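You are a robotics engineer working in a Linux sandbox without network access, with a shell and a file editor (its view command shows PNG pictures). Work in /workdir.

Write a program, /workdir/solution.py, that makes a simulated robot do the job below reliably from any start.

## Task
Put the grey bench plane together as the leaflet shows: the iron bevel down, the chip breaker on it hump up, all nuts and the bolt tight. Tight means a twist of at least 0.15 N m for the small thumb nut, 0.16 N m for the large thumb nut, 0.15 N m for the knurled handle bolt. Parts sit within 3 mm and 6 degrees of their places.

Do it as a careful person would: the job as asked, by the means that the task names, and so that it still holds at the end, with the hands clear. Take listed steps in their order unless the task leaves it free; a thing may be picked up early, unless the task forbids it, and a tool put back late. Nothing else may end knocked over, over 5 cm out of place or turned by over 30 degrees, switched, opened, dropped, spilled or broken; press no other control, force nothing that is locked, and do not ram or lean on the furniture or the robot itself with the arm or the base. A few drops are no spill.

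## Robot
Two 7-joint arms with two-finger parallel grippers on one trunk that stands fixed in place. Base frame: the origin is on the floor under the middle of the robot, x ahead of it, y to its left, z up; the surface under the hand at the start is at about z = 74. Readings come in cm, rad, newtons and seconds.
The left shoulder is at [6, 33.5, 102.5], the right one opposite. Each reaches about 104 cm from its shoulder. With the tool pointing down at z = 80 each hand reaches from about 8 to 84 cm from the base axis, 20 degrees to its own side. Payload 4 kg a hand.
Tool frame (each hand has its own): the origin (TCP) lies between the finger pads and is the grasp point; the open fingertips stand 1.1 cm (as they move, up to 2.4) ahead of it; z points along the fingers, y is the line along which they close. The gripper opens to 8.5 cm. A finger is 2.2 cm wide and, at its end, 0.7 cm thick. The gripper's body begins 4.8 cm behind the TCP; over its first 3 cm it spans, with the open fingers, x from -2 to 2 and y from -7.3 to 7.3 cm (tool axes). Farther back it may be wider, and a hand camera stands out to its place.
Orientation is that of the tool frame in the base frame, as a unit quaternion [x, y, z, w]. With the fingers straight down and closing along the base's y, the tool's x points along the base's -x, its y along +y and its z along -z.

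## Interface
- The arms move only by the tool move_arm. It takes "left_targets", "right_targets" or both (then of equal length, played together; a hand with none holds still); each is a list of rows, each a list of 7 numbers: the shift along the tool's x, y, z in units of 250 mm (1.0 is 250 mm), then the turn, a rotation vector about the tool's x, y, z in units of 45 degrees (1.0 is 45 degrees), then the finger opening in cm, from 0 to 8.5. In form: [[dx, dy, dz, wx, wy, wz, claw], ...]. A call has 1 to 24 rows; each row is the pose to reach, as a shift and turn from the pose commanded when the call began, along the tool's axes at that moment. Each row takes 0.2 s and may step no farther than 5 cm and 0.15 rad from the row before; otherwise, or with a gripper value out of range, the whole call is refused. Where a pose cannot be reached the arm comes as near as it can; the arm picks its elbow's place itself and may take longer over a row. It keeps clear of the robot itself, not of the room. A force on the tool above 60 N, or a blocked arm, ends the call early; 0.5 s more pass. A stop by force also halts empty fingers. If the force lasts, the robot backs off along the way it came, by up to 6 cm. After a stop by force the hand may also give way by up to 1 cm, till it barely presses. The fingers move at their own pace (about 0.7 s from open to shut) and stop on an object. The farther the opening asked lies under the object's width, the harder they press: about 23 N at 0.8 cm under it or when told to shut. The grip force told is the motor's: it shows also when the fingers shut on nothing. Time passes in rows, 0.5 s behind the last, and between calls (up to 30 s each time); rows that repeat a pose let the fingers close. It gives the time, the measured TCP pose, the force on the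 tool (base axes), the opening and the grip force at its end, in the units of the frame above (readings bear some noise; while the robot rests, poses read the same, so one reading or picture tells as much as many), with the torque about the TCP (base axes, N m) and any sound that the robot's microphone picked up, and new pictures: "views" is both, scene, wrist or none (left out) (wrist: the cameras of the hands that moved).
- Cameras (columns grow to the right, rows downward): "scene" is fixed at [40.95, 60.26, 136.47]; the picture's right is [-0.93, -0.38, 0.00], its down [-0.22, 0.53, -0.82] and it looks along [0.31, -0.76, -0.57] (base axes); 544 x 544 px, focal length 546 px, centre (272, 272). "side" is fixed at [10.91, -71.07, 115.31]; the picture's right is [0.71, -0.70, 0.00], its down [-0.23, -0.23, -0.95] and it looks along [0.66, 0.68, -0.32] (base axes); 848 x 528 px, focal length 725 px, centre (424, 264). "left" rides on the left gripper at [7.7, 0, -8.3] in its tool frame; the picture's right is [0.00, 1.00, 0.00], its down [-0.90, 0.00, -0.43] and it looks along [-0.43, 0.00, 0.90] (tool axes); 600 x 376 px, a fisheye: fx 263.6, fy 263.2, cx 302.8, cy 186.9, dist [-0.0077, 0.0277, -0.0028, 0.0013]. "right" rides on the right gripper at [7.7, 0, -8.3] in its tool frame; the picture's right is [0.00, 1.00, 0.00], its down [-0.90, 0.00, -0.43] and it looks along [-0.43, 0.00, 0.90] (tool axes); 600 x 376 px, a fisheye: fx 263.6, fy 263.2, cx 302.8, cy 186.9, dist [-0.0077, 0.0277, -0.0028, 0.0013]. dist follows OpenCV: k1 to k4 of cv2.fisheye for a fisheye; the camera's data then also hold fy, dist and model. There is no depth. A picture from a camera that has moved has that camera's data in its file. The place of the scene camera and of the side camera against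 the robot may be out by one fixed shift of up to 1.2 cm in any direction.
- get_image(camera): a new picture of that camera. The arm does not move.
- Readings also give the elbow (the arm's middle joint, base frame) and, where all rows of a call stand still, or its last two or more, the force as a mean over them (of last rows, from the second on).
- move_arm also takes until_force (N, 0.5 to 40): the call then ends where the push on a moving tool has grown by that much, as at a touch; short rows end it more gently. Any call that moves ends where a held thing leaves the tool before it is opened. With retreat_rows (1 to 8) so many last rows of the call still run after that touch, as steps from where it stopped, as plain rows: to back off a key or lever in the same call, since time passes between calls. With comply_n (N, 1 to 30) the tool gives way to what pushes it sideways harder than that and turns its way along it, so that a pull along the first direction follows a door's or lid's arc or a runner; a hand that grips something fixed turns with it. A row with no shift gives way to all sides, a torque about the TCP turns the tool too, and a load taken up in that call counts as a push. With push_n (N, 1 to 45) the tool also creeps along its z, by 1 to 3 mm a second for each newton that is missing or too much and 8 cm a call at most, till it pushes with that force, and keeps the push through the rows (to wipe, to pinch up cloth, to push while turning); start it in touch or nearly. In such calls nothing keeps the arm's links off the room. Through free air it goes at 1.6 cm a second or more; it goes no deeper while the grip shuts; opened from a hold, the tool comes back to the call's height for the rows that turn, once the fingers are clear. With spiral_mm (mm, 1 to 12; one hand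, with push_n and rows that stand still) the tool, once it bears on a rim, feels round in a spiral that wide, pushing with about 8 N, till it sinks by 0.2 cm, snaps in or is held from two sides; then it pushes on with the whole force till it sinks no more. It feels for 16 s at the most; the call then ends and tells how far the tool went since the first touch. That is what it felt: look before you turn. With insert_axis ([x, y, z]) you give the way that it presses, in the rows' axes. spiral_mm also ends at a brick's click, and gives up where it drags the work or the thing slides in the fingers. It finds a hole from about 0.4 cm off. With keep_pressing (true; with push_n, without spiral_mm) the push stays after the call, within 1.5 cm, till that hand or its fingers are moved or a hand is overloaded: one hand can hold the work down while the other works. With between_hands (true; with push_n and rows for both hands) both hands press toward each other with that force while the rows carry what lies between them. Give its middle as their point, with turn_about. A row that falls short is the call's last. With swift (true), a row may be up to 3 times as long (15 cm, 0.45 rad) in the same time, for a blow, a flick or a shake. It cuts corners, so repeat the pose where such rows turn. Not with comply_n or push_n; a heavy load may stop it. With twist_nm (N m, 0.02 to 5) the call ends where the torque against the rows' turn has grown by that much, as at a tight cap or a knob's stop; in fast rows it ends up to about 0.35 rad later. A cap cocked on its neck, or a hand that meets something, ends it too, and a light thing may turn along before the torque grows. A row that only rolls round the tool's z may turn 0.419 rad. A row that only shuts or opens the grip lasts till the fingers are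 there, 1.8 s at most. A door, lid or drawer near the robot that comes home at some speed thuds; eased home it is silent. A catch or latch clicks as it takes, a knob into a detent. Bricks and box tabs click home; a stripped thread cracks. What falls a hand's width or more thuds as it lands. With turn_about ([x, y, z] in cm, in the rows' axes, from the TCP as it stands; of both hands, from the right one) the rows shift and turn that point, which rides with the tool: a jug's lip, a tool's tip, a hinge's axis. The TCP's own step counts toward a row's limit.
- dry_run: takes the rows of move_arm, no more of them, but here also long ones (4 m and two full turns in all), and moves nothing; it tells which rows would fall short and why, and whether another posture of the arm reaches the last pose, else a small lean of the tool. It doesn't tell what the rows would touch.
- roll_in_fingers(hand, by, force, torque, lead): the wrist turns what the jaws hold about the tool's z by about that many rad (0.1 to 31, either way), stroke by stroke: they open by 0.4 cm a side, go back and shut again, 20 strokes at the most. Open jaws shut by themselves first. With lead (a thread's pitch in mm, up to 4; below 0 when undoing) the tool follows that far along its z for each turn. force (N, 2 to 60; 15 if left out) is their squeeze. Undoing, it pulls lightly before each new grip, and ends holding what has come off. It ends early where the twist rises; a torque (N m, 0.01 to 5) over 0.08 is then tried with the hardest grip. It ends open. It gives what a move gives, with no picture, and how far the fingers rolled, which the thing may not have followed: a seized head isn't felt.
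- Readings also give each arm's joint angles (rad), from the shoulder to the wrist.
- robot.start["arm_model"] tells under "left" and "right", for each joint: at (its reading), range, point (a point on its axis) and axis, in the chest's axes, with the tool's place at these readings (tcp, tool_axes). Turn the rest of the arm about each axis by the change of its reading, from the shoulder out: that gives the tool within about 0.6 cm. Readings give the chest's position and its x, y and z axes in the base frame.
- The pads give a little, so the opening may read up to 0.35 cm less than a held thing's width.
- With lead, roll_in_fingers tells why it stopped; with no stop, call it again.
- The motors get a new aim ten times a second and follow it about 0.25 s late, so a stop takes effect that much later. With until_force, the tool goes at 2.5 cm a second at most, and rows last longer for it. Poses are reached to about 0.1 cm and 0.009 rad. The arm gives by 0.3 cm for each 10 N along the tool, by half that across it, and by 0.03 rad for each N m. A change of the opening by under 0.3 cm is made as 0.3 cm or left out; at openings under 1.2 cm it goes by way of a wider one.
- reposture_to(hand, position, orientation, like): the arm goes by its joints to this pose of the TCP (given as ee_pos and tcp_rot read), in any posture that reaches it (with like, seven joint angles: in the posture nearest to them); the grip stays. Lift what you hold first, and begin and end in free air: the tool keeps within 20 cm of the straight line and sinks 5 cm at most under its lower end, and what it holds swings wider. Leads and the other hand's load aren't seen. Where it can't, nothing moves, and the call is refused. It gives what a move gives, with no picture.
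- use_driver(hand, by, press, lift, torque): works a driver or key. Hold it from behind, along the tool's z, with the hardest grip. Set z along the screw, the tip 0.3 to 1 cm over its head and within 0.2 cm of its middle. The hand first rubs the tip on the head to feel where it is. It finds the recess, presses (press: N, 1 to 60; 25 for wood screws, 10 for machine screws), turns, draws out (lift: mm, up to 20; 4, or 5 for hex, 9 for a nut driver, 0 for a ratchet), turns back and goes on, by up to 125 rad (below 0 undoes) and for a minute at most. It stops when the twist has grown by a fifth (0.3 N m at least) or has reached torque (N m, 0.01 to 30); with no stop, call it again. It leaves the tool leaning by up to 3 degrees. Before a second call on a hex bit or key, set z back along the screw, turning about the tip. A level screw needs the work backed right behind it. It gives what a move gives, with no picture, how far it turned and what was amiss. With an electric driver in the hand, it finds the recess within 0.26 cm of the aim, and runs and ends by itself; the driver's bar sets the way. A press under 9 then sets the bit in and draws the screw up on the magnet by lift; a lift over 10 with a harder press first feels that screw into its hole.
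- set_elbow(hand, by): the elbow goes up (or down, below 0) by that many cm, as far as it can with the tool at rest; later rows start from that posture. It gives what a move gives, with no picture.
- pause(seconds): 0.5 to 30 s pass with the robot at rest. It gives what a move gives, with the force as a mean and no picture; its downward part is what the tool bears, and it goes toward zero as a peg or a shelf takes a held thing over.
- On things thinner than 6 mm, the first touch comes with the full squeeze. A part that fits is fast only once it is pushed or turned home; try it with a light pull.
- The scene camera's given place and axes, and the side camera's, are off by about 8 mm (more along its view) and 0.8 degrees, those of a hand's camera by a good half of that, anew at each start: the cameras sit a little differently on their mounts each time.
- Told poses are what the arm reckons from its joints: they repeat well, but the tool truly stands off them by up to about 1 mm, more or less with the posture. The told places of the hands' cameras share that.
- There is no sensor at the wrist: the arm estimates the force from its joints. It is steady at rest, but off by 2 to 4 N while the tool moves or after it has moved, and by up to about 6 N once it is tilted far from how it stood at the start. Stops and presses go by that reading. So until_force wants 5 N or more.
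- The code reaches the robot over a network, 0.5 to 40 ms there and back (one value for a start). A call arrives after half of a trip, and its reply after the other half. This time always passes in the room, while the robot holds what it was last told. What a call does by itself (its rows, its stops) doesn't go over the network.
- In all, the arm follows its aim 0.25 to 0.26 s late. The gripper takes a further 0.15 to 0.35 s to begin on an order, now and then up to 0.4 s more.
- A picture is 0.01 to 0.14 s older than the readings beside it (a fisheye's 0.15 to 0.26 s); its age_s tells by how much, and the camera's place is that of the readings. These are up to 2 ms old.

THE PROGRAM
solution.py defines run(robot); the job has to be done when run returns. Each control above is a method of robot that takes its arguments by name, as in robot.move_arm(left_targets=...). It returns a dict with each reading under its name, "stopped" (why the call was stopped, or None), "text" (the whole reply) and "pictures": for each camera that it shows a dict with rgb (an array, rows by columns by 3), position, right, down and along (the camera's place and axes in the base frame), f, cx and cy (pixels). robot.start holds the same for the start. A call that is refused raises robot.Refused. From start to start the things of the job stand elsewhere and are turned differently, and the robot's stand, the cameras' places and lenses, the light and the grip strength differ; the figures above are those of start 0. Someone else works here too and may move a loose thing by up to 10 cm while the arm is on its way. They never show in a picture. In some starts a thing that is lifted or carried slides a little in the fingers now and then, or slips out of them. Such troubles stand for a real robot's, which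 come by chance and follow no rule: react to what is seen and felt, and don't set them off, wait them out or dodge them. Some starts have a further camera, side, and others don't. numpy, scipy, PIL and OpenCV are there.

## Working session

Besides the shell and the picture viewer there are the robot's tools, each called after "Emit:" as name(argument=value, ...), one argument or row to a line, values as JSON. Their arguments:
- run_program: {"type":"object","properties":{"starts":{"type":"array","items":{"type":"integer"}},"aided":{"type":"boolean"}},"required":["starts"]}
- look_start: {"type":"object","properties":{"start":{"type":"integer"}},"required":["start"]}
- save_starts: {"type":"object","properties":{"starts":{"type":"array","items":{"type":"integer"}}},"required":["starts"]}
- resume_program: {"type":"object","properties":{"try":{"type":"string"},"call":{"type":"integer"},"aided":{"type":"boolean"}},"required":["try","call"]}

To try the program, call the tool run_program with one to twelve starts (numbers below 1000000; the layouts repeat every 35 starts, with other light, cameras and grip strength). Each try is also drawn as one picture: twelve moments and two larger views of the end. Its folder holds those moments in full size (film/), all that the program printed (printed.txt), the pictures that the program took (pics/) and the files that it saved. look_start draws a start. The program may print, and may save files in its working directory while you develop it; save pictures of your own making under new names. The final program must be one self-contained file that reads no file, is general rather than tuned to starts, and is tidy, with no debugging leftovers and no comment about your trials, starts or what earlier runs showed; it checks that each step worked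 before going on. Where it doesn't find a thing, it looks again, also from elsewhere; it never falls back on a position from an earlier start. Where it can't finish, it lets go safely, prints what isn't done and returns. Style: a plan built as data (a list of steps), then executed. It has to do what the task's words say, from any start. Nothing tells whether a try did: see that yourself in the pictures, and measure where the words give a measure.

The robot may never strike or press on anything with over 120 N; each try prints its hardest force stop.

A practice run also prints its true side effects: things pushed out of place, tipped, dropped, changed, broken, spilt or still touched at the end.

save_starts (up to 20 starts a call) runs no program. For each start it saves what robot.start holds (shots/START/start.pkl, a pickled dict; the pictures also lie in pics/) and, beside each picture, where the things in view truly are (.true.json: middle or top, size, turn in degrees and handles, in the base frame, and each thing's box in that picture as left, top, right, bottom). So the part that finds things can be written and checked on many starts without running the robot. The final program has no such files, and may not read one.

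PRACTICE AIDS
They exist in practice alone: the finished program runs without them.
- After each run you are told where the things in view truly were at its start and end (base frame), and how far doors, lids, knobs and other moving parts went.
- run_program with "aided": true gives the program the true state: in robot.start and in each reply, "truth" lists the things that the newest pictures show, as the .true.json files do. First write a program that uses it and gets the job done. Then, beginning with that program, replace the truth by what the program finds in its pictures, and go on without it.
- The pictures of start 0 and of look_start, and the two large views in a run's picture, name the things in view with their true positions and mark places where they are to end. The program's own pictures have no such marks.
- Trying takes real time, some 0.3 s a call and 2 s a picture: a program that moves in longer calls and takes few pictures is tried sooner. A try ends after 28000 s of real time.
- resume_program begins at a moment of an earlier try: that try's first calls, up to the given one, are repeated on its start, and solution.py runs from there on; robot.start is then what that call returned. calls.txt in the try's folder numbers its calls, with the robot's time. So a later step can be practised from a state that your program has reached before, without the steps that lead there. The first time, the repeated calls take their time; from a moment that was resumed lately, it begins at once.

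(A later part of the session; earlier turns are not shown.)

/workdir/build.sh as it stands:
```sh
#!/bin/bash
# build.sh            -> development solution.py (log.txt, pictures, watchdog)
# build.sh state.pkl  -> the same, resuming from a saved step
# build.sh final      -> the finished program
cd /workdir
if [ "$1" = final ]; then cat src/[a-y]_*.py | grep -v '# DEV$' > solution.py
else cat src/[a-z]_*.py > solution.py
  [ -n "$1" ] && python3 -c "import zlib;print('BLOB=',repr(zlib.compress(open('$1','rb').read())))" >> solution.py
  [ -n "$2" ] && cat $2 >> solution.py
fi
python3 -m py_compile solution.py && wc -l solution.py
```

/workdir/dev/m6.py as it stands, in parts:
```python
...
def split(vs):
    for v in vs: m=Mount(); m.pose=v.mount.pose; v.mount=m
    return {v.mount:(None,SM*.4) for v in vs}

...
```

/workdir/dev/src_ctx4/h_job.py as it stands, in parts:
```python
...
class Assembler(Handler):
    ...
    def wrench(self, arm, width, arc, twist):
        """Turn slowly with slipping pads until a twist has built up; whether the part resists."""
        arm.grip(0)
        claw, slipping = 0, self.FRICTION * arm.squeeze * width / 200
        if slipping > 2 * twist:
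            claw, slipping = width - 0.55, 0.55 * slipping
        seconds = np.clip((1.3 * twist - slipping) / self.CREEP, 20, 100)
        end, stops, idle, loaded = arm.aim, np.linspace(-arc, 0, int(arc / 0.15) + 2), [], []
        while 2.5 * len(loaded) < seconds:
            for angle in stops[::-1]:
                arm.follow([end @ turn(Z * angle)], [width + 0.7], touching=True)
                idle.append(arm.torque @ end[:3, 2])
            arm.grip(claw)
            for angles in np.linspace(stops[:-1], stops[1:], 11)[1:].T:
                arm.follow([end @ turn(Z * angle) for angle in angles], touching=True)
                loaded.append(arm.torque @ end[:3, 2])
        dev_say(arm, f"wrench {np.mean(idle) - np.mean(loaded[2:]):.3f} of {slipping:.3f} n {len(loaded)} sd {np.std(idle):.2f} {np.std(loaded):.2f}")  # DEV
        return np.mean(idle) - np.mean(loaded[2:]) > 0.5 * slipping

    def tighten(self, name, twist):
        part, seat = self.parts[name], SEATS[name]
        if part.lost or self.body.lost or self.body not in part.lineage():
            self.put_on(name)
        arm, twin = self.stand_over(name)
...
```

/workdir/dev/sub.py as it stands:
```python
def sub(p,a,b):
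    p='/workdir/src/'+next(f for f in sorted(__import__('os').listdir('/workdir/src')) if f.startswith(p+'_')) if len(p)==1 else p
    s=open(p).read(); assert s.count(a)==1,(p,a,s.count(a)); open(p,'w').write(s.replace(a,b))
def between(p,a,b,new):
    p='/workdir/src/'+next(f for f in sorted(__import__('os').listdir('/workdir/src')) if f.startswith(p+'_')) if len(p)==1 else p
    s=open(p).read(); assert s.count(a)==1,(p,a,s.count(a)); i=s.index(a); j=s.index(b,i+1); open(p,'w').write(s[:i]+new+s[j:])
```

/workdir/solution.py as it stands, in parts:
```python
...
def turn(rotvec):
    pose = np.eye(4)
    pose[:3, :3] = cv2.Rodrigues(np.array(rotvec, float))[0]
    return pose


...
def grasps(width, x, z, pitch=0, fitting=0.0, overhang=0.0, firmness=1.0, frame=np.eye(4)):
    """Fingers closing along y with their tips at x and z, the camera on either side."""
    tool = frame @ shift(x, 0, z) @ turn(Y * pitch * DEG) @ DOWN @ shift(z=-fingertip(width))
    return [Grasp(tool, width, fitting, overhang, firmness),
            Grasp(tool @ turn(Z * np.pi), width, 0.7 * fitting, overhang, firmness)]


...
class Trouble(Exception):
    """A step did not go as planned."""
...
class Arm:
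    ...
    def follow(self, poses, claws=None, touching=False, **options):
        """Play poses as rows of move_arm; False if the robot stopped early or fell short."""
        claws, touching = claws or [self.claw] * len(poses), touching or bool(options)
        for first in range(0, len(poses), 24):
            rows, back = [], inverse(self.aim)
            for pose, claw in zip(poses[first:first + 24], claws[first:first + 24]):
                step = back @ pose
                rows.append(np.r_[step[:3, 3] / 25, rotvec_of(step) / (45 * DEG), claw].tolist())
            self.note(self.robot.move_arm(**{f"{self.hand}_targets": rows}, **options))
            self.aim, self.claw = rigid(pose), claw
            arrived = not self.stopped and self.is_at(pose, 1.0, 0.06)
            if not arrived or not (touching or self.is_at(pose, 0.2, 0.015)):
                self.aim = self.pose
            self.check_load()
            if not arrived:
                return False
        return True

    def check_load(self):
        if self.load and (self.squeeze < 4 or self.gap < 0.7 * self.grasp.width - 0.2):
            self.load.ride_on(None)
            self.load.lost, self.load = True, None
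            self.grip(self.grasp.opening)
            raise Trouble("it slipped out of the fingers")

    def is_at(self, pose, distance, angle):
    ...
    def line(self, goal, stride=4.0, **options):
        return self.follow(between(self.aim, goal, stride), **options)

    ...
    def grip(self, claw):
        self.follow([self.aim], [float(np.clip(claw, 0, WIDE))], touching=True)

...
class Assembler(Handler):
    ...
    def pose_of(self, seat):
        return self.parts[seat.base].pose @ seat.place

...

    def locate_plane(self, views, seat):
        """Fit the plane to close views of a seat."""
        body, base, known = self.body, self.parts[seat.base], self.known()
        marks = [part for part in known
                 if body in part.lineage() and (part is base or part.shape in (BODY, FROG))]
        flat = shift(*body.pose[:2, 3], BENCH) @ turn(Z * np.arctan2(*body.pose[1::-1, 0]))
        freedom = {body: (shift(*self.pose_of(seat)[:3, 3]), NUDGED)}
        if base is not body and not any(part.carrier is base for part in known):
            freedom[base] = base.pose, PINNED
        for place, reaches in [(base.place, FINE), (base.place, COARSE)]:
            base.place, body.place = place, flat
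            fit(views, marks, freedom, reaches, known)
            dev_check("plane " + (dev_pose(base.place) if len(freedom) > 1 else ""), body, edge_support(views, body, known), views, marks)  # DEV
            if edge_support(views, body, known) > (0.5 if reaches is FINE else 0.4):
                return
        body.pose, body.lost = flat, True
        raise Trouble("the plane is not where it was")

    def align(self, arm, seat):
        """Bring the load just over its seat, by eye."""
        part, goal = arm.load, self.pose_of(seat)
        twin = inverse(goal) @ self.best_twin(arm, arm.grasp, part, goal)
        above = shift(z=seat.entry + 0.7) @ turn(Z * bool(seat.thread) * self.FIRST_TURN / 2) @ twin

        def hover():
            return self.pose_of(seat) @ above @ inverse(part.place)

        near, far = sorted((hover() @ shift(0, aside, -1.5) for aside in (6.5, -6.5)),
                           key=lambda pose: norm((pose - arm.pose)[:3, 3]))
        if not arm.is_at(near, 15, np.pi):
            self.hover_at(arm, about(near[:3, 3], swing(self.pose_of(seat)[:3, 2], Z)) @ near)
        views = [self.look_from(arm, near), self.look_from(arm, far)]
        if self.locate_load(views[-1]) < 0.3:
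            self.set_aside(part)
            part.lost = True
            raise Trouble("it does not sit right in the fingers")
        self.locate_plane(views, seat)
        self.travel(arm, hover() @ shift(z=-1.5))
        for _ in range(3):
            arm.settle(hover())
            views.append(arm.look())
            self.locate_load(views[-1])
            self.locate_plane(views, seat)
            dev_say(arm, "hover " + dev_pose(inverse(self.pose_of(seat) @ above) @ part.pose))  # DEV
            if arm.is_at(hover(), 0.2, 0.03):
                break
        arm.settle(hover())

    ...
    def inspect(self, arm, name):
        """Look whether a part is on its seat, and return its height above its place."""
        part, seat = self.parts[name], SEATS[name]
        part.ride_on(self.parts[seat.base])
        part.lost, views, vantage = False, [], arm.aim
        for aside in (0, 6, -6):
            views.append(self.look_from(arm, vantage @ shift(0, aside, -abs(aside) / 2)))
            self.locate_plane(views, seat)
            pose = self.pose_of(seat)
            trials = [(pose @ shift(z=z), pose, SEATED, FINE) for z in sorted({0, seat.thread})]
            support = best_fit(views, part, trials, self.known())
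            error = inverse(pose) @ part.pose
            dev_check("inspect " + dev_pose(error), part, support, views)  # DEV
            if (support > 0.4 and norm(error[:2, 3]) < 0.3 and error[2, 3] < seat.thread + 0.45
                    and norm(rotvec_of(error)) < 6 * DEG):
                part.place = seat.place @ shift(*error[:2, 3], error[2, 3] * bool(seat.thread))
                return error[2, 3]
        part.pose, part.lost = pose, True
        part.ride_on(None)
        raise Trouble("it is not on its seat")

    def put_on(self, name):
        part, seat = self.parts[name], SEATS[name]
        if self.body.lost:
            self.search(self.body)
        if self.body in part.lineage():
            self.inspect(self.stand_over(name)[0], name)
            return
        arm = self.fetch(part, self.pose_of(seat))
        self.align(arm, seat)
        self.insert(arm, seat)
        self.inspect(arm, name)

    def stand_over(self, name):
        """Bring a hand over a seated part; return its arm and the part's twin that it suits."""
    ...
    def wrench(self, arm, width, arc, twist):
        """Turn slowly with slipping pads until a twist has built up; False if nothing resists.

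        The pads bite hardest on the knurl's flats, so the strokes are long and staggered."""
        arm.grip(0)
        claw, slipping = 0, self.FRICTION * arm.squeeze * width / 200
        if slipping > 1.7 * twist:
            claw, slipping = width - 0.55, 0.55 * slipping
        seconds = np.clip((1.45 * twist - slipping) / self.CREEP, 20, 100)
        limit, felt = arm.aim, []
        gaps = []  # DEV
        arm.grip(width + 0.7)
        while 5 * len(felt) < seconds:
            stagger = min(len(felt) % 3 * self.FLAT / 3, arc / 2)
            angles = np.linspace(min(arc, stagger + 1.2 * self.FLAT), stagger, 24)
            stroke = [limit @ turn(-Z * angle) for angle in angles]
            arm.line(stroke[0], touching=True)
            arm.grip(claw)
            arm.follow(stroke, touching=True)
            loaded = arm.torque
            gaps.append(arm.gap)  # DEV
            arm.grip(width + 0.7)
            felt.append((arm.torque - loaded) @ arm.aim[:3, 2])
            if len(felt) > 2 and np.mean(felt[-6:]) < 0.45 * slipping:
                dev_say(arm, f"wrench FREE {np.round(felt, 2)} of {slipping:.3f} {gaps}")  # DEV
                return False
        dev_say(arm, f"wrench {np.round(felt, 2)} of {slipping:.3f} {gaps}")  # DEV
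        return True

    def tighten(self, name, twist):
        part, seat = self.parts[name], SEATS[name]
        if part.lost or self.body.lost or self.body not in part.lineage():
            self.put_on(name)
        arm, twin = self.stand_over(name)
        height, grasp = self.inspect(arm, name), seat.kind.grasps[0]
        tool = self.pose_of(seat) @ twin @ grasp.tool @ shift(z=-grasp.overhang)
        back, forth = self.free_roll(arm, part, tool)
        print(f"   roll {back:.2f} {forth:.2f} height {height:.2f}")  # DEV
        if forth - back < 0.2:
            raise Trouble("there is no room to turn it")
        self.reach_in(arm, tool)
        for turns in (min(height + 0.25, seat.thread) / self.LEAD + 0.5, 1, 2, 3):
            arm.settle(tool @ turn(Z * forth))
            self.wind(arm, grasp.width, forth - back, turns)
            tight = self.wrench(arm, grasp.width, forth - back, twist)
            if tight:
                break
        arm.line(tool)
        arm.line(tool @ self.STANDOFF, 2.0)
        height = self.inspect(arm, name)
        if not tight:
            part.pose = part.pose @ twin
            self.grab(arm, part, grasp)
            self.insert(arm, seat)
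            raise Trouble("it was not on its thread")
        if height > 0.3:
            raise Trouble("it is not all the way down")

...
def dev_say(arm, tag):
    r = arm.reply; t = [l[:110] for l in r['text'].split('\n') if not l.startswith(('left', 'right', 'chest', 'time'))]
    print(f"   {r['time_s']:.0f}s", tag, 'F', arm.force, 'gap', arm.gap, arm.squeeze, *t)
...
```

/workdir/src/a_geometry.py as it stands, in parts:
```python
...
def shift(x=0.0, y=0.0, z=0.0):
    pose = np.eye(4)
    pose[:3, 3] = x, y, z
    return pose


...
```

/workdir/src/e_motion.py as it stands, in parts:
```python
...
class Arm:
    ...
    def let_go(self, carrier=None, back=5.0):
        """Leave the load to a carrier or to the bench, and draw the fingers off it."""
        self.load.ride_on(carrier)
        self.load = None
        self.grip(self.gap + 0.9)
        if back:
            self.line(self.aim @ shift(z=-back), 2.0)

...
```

View /tmp/a.png

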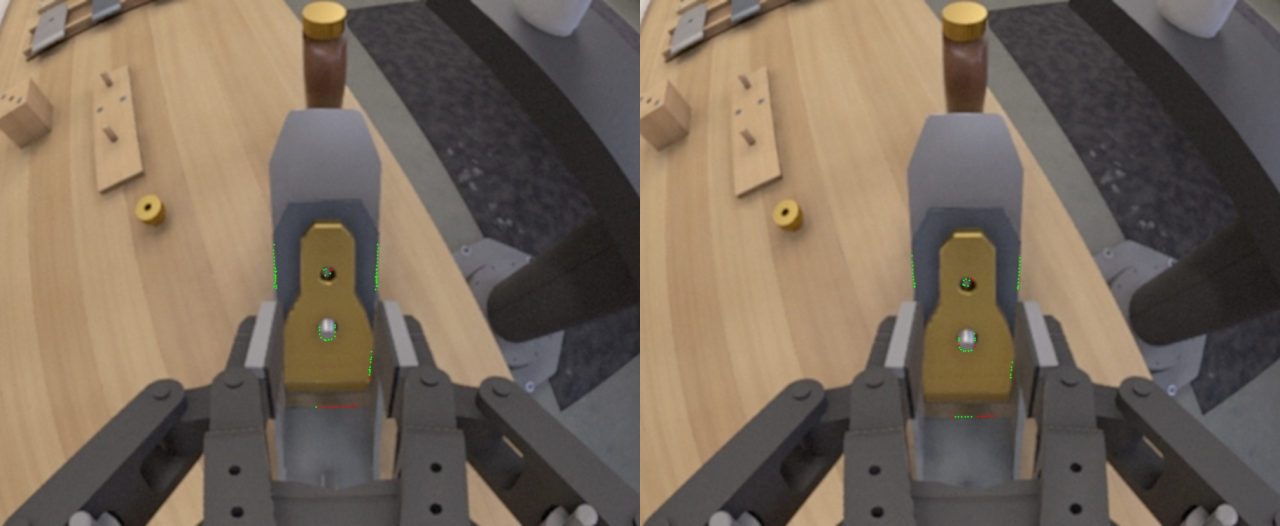

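```bash
cd /workdir && cat > /tmp/e2.py <<'E'
exec(open('/workdir/dev/sub.py').read())
sub('h','''    def locate_plane(self, views, seat):
        """Fit the plane to close views of a seat."""
''','''    def fit_plane(self, views, seat):
        """Fit the plane to close views of a seat; False if they do not show it there."""
''')
sub('h','''                return
        body.pose, body.lost = flat, True
        raise Trouble("the plane is not where it was")
''','''                return True
        body.pose = flat
        return False

    def locate_plane(self, views, seat):
        self.body.lost = not self.fit_plane(views, seat)
        if self.body.lost:
            raise Trouble("the plane is not where it was")
''')
sub('h','''            self.locate_plane(views, seat)
            pose = self.pose_of(seat)
''','''            if not self.fit_plane(views, seat):
                continue
            pose = self.pose_of(seat)
''')
sub('h','''        part.pose, part.lost = pose, True
''','''        self.locate_plane(views, seat)
        part.pose, part.lost = self.pose_of(seat), True
''')
between('h','''        seconds = np.clip((1.45''','''    def tighten(self''','''        seconds = np.clip((1.3 * twist - slipping) / self.CREEP, 20, 100)
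        limit, felt = arm.aim, []
        arm.grip(width + 0.7)
        for third in (0, 1, 2) * int(np.ceil(seconds / 15)):
            stagger = min(third * self.FLAT / 3, arc / 2)
            angles = np.linspace(min(arc, stagger + 1.2 * self.FLAT), stagger, 24)
            stroke = [limit @ turn(-Z * angle) for angle in angles]
            arm.line(stroke[0], touching=True)
            arm.grip(claw)
            arm.follow(stroke, touching=True)
            loaded = arm.torque
            arm.grip(width + 0.7)
            felt.append((arm.torque - loaded) @ arm.aim[:3, 2])
        dev_say(arm, f"wrench {np.round(felt, 2)} of {slipping:.3f}")  # DEV
        return np.mean(felt) > 0.45 * slipping

''')
sub('h','''        height, grasp = self.inspect(arm, name), seat.kind.grasps[0]
''','''        self.inspect(arm, name)
        grasp = seat.kind.grasps[0]
''')
sub('h','''{forth:.2f} height {height:.2f}")''','''{forth:.2f}")''')
sub('h','''(min(height + 0.25, seat.thread) / self.LEAD + 0.5, 1, 2, 3)''','''(seat.thread / self.LEAD + 0.5, 1, 2, 3)''')
E
python3 /tmp/e2.py; ./build.sh; export OMP_NUM_THREADS=1; (timeout 300 python3 dev/mock.py 1 | tail -4 | cut -c1-200) & (timeout 300 python3 dev/mock.py 2 | tail -4| cut -c1-200); wait; ./build.sh final; python3 - <<'E'
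import ast,re,builtins,collections
src=open('/workdir/solution.py').read(); t=ast.parse(src)
words=collections.Counter(re.findall(r'[A-Za-z_]\w*',src))
defs={n.name for n in ast.walk(t) if isinstance(n,(ast.FunctionDef,ast.ClassDef))}|{n.id for n in ast.walk(t) if isinstance(n,ast.Name) and isinstance(n.ctx,ast.Store)}|{n.arg for n in ast.walk(t) if isinstance(n,ast.arg)}|{n.attr for n in ast.walk(t) if isinstance(n,ast.Attribute) and isinstance(n.ctx,ast.Store)}|{(a.asname or a.name) for n in ast.walk(t) if isinstance(n,(ast.Import,ast.ImportFrom)) for a in n.names}
print('unused',[d for d in defs if words[d]<2])
print('undefined',{n.id for n in ast.walk(t) if isinstance(n,ast.Name)}-defs-set(dir(builtins)))
for f in ast.walk(t):
    if isinstance(f,ast.FunctionDef):
        st={n.id for n in ast.walk(f) if isinstance(n,ast.Name) and isinstance(n.ctx,ast.Store)}|{a.arg for a in f.args.args}; ld={n.id for n in ast.walk(f) if isinstance(n,ast.Name) and isinstance(n.ctx,ast.Load)}
        if st-ld-{'_','self'}: print(f.name,st-ld-{'_','self'})
E
grep -n "#" solution.py | grep -v -- "-----" ; grep -n "print\|open(" solution.py; awk 'length>100' solution.py; grep -n "let_go" solution.py
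```

```text
2204 solution.py
1  27s sim 109 pics 32 ease 0.1 L0:0.9 R0:0.3 arcs [] Traceback (most recent call last): Trying to seat the frog: 'V' object has no attribute 'pose'.
2  26s sim 87 pics 28 ease 0.4 R0:0.2 arcs [] Traceback (most recent call last): Trying to seat the frog: 'V' object has no attribute 'pose'.
2101 solution.py
unused ['__len__', 'run']
undefined {'trouble'}
301:    fitting: float  # how well it suits putting the part on, from 0 to 1
302:    overhang: float  # how far the fingertips reach past the part where nothing stops them
303:    firmness: float = 1.0  # how much of the part the pads cover, from 0 to 1
304:    lean: float = 0.0  # how far the closing fingers tip the part
326:# In every part's frame x runs towards the plane's heel and z along the way it goes on.
437:# How far a thing may be from where it is expected: cm along x, y and z, then rad about them.
709:    NEAREST, FARTHEST = 27.0, 72.6  # from the shoulder to the wrist
710:    SHARPEST = 1.95  # the wrist's bend
1198:    CARRY = BENCH + 3.8  # clears whatever is too low to have been mapped
1410:    # Where the left arm looks at the bench from: x, y, yaw and tilt. The right one mirrors it.
1724:    entry: float  # how far above its place it first meets its stud, pins or hole
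1725:    thread: float = 0.0  # how far above its place its thread takes
1750:    LEAD = 0.125  # cm that a thread advances in a turn
1751:    FRICTION = 0.55  # force at which the pads slip, over their squeeze
1752:    CREEP = 0.0013  # N m of twist that a thread gains in a second under slipping pads
1753:    FLAT = 30 * DEG  # from one flat of a knurl to the next
983:    def footprint(self, part):
1015:            ~ndimage.maximum_filter(self.top, 3), *map(self.footprint, known)], 0)
1119:        ours = np.any([np.zeros_like(scan.broad), *map(scan.footprint, parts)], 0)
1124:        pin_board = scan.footprint(self.pin_board(scan, (edges - seams) * apart))
1135:            *(self.BOARD * scan.footprint(Part(RACK, part.pose @ shift(part.shape.middle[0])))
1233:        relief = ndimage.grey_dilation(relief, footprint=dome > 0, structure=np.sqrt(dome.clip(0)))
2087:            print(f"Trying to {step.title}: {trouble}.")
2099:        print(f"Not done: {step.title}.")
2101:        print("The plane is together.")
844:    def let_go(self, carrier=None, back=5.0):
1620:        arm.let_go()
1637:        giver.let_go(taker, back=10)
1912:            arm.let_go(self.parts[seat.base])
```

```bash
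cd /workdir && grep -n "locate_plane" dev/mock.py; sed -i -E 's/locate_plane\(([^)]*)\): *pass/fit_plane(\1): return True/; s/\.locate_plane *= *lambda([^:]*): *None/.fit_plane=lambda\1:True/' dev/mock.py; grep -n "_plane" dev/mock.py; cat > /tmp/e2.py <<'E'
exec(open('/workdir/dev/sub.py').read())
sub('e','''        if back:
            self.line(self.aim @ shift(z=-back), 2.0)''','''        self.line(self.aim @ shift(z=-back), 2.0)''')
E
python3 /tmp/e2.py; ./build.sh; export OMP_NUM_THREADS=1; (timeout 300 python3 dev/mock.py 1 | tail -4 | cut -c1-200) & (timeout 300 python3 dev/mock.py 2 | tail -4| cut -c1-200); wait
```

```text
50:Handler.locate=lambda s,v,p:None; Handler.locate_load=lambda s,v,carried=True:.8; Assembler.locate_plane=lambda s,v,seat:None
50:Handler.locate=lambda s,v,p:None; Handler.locate_load=lambda s,v,carried=True:.8; Assembler.fit_plane=lambda s,v,seat:True
2203 solution.py
2  49s sim 914 pics 97 ease 0.1 R0:0.2 L0:0.9 R0:0.9 R0:0.9 L0:0.6 L0:0.4 L0:0.2 L0:0.5 L0:0.1 R0:0.9 R0:0.8 arcs [0.9, 2.3, 1.4, 2.3]
1  50s sim 943 pics 101 ease 0.0 L0:0.9 R0:0.3 L0:0.4 R0:0.9 R0:0.9 L0:0.7 L0:0.5 L0:0.2 L0:0.6 L0:0.2 R0:0.9 R0:0.8 arcs [0.9, 2.3, 1.6, 2.3]
```

```bash
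cd /workdir && ./build.sh final && cp solution.py dev/final_v1.py && grep -c "dev_\|DEV" solution.py
```

```text
2100 solution.py
0
```

Emit:
run_program(
  starts=[701,702,703,704],
)

```text
start 701: the program ran to its end; ended at 1362 s after 646 calls; force stops 0; side effects: none; picture: runs/035_start701/film.png
truly, at the start (base frame, cm): grey plane body middle [60.2, -5.8, 77.6], turned 73.0 degrees; plane frog middle [39.5, -26.8, 75.2], turned -90.0 degrees; plane handle middle [42.9, -12.3, 79.7], turned -92.0 degrees; new plane iron middle [59.0, 25.2, 75.7], turned -90.0 degrees; blued chip breaker middle [50.0, 25.1, 75.9], turned -90.0 degrees; brass lever cap middle [42.4, 26.8, 76.0], turned -90.0 degrees; steel knob ring middle [34.9, 1.7, 74.4], turned -100.0 degrees; plane knob middle [67.7, -39.6, 76.6], turned -168.0 degrees; small thumb nut middle [47.2, -15.1, 74.9], turned 123.0 degrees; knurled handle bolt middle [61.0, -33.5, 81.2], turned -90.0 degrees; large thumb nut middle [48.8, 35.1, 74.7], turned -54.0 degrees; small thumb nut middle [68.0, -30.1, 74.9], turned -88.0 degrees; narrow chip breaker middle [51.0, -54.0, 75.6], turned -90.0 degrees; wide chip breaker middle [42.0, -54.0, 75.6], turned -90.0 degrees; medium chip breaker middle [60.0, -54.0, 75.6], turned -90.0 degrees; plane leaflet middle [80.5, 0.3, 87.3], turned -92.0 degrees
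truly, at the end (base frame, cm): grey plane body middle [58.3, -2.5, 77.6], turned -92.0 degrees; plane frog middle [58.4, -1.5, 75.7], turned -92.0 degrees; plane handle middle [58.0, -13.0, 80.2], turned -92.0 degrees; new plane iron middle [58.5, -1.4, 79.9], turned -92.0 degrees; blued chip breaker middle [58.5, 0.3, 78.8], turned -92.0 degrees; brass lever cap middle [58.5, 0.7, 79.0], turned -92.0 degrees; steel knob ring middle [58.8, 9.7, 74.9], turned -90.0 degrees; plane knob middle [58.8, 9.7, 77.9], turned -130.0 degrees; small thumb nut middle [58.2, -6.1, 76.2], turned -58.0 degrees; knurled handle bolt middle [58.0, -13.1, 80.7], turned -91.0 degrees; large thumb nut middle [58.5, 1.6, 79.8], turned -24.0 degrees; small thumb nut middle [58.7, 9.7, 81.4], turned -165.0 degrees; wide chip breaker middle [42.0, -54.0, 75.6], turned -90.0 degrees; narrow chip breaker middle [51.0, -54.0, 75.6], turned -90.0 degrees; medium chip breaker middle [60.0, -54.0, 75.6], turned -90.0 degrees
The plane is together.

start 702: the program ran to its end; ended at 1582 s after 768 calls; force stops 0; side effects: none; picture: runs/035_start702/film.png
truly, at the start (base frame, cm): grey plane body middle [47.5, -3.7, 77.6], turned -104.0 degrees; plane frog middle [39.5, -31.8, 75.2], turned -90.0 degrees; plane handle middle [68.3, -33.2, 79.7], turned -16.0 degrees; new plane iron middle [59.0, 20.2, 75.7], turned -90.0 degrees; blued chip breaker middle [50.0, 20.1, 75.9], turned -90.0 degrees; brass lever cap middle [42.0, 18.3, 76.0], turned -91.0 degrees; steel knob ring middle [30.5, -31.4, 74.4], turned 87.0 degrees; plane knob middle [65.0, -10.9, 76.6], turned 38.0 degrees; small thumb nut middle [34.7, -8.7, 74.9], turned 106.0 degrees; knurled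 handle bolt middle [61.0, -38.5, 81.2], turned -90.0 degrees; large thumb nut middle [63.1, -1.9, 74.7], turned 172.0 degrees; small thumb nut middle [47.5, -26.7, 74.9], turned -28.0 degrees; wide chip breaker middle [42.0, -59.0, 75.6], turned -90.0 degrees; narrow chip breaker middle [51.0, -59.0, 75.6], turned -90.0 degrees
truly, at the end (base frame, cm): grey plane body middle [47.2, -3.6, 77.6], turned -104.0 degrees; plane frog middle [47.4, -2.7, 75.7], turned -104.0 degrees; plane handle middle [44.6, -13.7, 80.2], turned -104.0 degrees; new plane iron middle [47.4, -2.5, 79.9], turned -104.0 degrees; blued chip breaker middle [47.9, -0.9, 78.8], turned -104.0 degrees; brass lever cap middle [48.0, -0.5, 79.0], turned -104.0 degrees; steel knob ring middle [50.2, 8.2, 74.9], turned 147.0 degrees; plane knob middle [50.1, 8.2, 77.9], turned 52.0 degrees; small thumb nut middle [46.3, -7.0, 76.2], turned -54.0 degrees; knurled handle bolt middle [44.5, -13.8, 80.7], turned -80.0 degrees; large thumb nut middle [48.2, 0.3, 79.8], turned -32.0 degrees; small thumb nut middle [50.2, 8.3, 81.4], turned -84.0 degrees; wide chip breaker middle [42.0, -59.0, 75.6], turned -90.0 degrees; narrow chip breaker middle [51.0, -59.0, 75.6], turned -90.0 degrees; medium chip breaker middle [60.0, -59.0, 75.6], turned -90.0 degrees
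Trying to put the knob on the ring: it is not where it was.
The plane is together.

start 703: the program ran to its end; ended at 1529 s after 728 calls; force stops 0; side effects: none; picture: runs/035_start703/film.png
truly, at the start (base frame, cm): grey plane body middle [58.1, -2.9, 77.6], turned 173.0 degrees; plane frog middle [49.5, -26.8, 75.2], turned -90.0 degrees; plane handle middle [46.2, -14.7, 79.7], turned -140.0 degrees; new plane iron middle [69.0, 25.2, 75.7], turned -90.0 degrees; blued chip breaker middle [60.0, 25.1, 75.9], turned -90.0 degrees; brass lever cap middle [52.8, 24.8, 76.0], turned -89.0 degrees; steel knob ring middle [67.9, -24.9, 74.4], turned 60.0 degrees; plane knob middle [78.3, -17.8, 76.6], turned -146.0 degrees; small thumb nut middle [72.8, -13.4, 74.9], turned -138.0 degrees; knurled handle bolt middle [71.0, -33.5, 81.2], turned -90.0 degrees; large thumb nut middle [64.4, 13.4, 74.7], turned 8.0 degrees; small thumb nut middle [62.4, -15.0, 74.9], turned 1.0 degrees; wide chip breaker middle [52.0, -54.0, 75.6], turned -90.0 degrees; narrow chip breaker middle [61.0, -54.0, 75.6], turned -90.0 degrees
truly, at the end (base frame, cm): grey plane body middle [55.4, 0.4, 77.6], turned -91.0 degrees; plane frog middle [55.4, 1.4, 75.7], turned -91.0 degrees; plane handle middle [55.1, -10.1, 80.2], turned -91.0 degrees; new plane iron middle [55.4, 1.5, 79.9], turned -90.0 degrees; blued chip breaker middle [55.5, 3.2, 78.8], turned -91.0 degrees; brass lever cap middle [55.5, 3.6, 79.0], turned -92.0 degrees; steel knob ring middle [55.7, 12.7, 74.9], turned 116.0 degrees; plane knob middle [55.6, 12.5, 77.9], turned -132.0 degrees; small thumb nut middle [55.6, 12.6, 81.4], turned 119.0 degrees; knurled handle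 bolt middle [55.2, -10.2, 80.7], turned -73.0 degrees; large thumb nut middle [55.5, 4.4, 79.8], turned 155.0 degrees; small thumb nut middle [55.3, -3.2, 76.2], turned 93.0 degrees; wide chip breaker middle [52.0, -54.0, 75.6], turned -90.0 degrees; narrow chip breaker middle [61.0, -54.0, 75.6], turned -90.0 degrees; medium chip breaker middle [70.0, -54.0, 75.6], turned -90.0 degrees
The plane is together.

start 704: the program ran to its end; ended at 1641 s after 770 calls; force stops 0; side effects: none; picture: runs/035_start704/film.png
truly, at the start (base frame, cm): grey plane body middle [61.0, 9.0, 77.6], turned -90.0 degrees; plane frog middle [49.5, -16.8, 75.2], turned -90.0 degrees; plane handle middle [62.5, -30.1, 79.7], turned 148.0 degrees; new plane iron middle [69.0, 35.2, 75.7], turned -90.0 degrees; blued chip breaker middle [60.0, 35.1, 75.9], turned -90.0 degrees; brass lever cap middle [52.0, 36.9, 76.0], turned -95.0 degrees; steel knob ring middle [49.8, 14.1, 74.4], turned 41.0 degrees; plane knob middle [73.6, -1.1, 76.6], turned -171.0 degrees; small thumb nut middle [67.4, 14.1, 74.9], turned -99.0 degrees; knurled handle bolt middle [71.0, -23.5, 81.2], turned -90.0 degrees; large thumb nut middle [74.1, 11.1, 74.7], turned 40.0 degrees; small thumb nut middle [45.7, -0.9, 74.9], turned 161.0 degrees; wide chip breaker middle [52.0, -44.0, 75.6], turned -90.0 degrees
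truly, at the end (base frame, cm): grey plane body middle [60.9, 9.0, 77.6], turned -91.0 degrees; plane frog middle [60.9, 10.0, 75.7], turned -91.0 degrees; plane handle middle [60.7, -1.5, 80.2], turned -91.0 degrees; new plane iron middle [61.0, 10.1, 79.9], turned -91.0 degrees; blued chip breaker middle [61.0, 11.8, 78.8], turned -91.0 degrees; brass lever cap middle [61.0, 12.2, 79.0], turned -91.0 degrees; steel knob ring middle [61.1, 21.2, 74.9], turned 6.0 degrees; plane knob middle [61.1, 21.2, 77.9], turned 126.0 degrees; small thumb nut middle [61.0, 21.2, 81.4], turned 114.0 degrees; knurled handle bolt middle [60.7, -1.6, 80.7], turned -84.0 degrees; large thumb nut middle [61.0, 13.0, 79.8], turned -149.0 degrees; small thumb nut middle [60.8, 5.4, 76.2], turned -1.0 degrees; wide chip breaker middle [52.0, -44.0, 75.6], turned -90.0 degrees; narrow chip breaker middle [61.0, -44.0, 75.6], turned -90.0 degrees; medium chip breaker middle [70.0, -44.0, 75.6], turned -90.0 degrees
The plane is together.
```

```bash
cd /workdir; ls runs/035_start701 runs/035_start701/film; ls runs/035_start701/pics | tail -4; tail -3 runs/035_start701/calls.txt | cut -c1-300; grep -il "crack" runs/035*/calls.txt
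cat > dev/endcheck.py <<'E'
import sys,numpy as np
# per line: start, body x y yaw, then x y z of frog handle iron breaker cap ring knob frognut bolt largenut knobnut
names='frog handle iron breaker cap ring knob frognut bolt large knobnut'.split()
want=np.array([(-0.97,75.7),(10.5,80.2),(-1.08,79.9),(-2.77,78.8),(-3.18,79.0),(-12.2,74.9),(-12.2,77.9),(3.6,76.2),(10.6,80.7),(-4.03,79.8),(-12.2,81.4)])
for l in sys.stdin:
    v=np.array(l.split(),float); b=v[1:3]; P=v[4:].reshape(-1,3); d=P[8,:2]-P[10,:2]; a=np.arctan2(d[1],d[0])
    R=np.array([[np.cos(a),np.sin(a)],[-np.sin(a),np.cos(a)]]); L=(P[:,:2]-b)@R.T
    e=np.sqrt((L[:,0]-want[:,0])**2+L[:,1]**2+(P[:,2]-want[:,1])**2)
    print(int(v[0]),'yaw diff %.1f'%(np.degrees(a)-v[3]),'worst %s %.1f mm'%(names[e.argmax()],10*e.max()))
E
python3 dev/endcheck.py <<'E'
701 58.3 -2.5 -92 58.4 -1.5 75.7 58.0 -13.0 80.2 58.5 -1.4 79.9 58.5 0.3 78.8 58.5 0.7 79.0 58.8 9.7 74.9 58.8 9.7 77.9 58.2 -6.1 76.2 58.0 -13.1 80.7 58.5 1.6 79.8 58.7 9.7 81.4
702 47.2 -3.6 -104 47.4 -2.7 75.7 44.6 -13.7 80.2 47.4 -2.5 79.9 47.9 -0.9 78.8 48.0 -0.5 79.0 50.2 8.2 74.9 50.1 8.2 77.9 46.3 -7.0 76.2 44.5 -13.8 80.7 48.2 0.3 79.8 50.2 8.3 81.4
703 55.4 0.4 -91 55.4 1.4 75.7 55.1 -10.1 80.2 55.4 1.5 79.9 55.5 3.2 78.8 55.5 3.6 79.0 55.7 12.7 74.9 55.6 12.5 77.9 55.3 -3.2 76.2 55.2 -10.2 80.7 55.5 4.4 79.8 55.6 12.6 81.4
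704 60.9 9.0 -91 60.9 10.0 75.7 60.7 -1.5 80.2 61.0 10.1 79.9 61.0 11.8 78.8 61.0 12.2 79.0 61.1 21.2 74.9 61.1 21.2 77.9 60.8 5.4 76.2 60.7 -1.6 80.7 61.0 13.0 79.8 61.0 21.2 81.4
E
cat > dev/ends.py <<'E'
import sys,cv2,numpy as np,glob
T=[]
for r in sys.argv[1:]:
    f=sorted(glob.glob(f'/workdir/runs/{r}/film/*'))[-1]; im=cv2.imread(f); im=cv2.resize(im,(560,int(560*im.shape[0]/im.shape[1])),interpolation=cv2.INTER_AREA)
    c=np.zeros((560,560,3),np.uint8); c[:im.shape[0]]=im[:560]; cv2.putText(c,r,(5,20),0,.6,(0,255,255),2); T.append(c)
T+=[T[0]*0]*(len(T)%2)
cv2.imwrite('/tmp/a.png',np.vstack([np.hstack(T[i:i+2]) for i in range(0,len(T),2)]))
E
python3 dev/ends.py 035_start70{1,2,3,4}
```

```text
runs/035_start701:
calls.txt
film
film.png
pics
printed.txt
solution.py

runs/035_start701/film:
00_0s.png
01_44s.png
02_87s.png
03_166s.png
04_228s.png
05_335s.png
06_423s.png
07_584s.png
08_726s.png
09_995s.png
10_1167s.png
11_1362s.png
648_right.json
648_right.png
695_right.json
695_right.png
644 1353.1 s get_image
645 1358.8 s move_arm
646 1362.1 s reposture_to
701 yaw diff 0.2 worst iron 1.7 mm
702 yaw diff -0.5 worst knob 1.5 mm
703 yaw diff -0.0 worst ring 1.3 mm
704 yaw diff 0.2 worst iron 0.9 mm
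```

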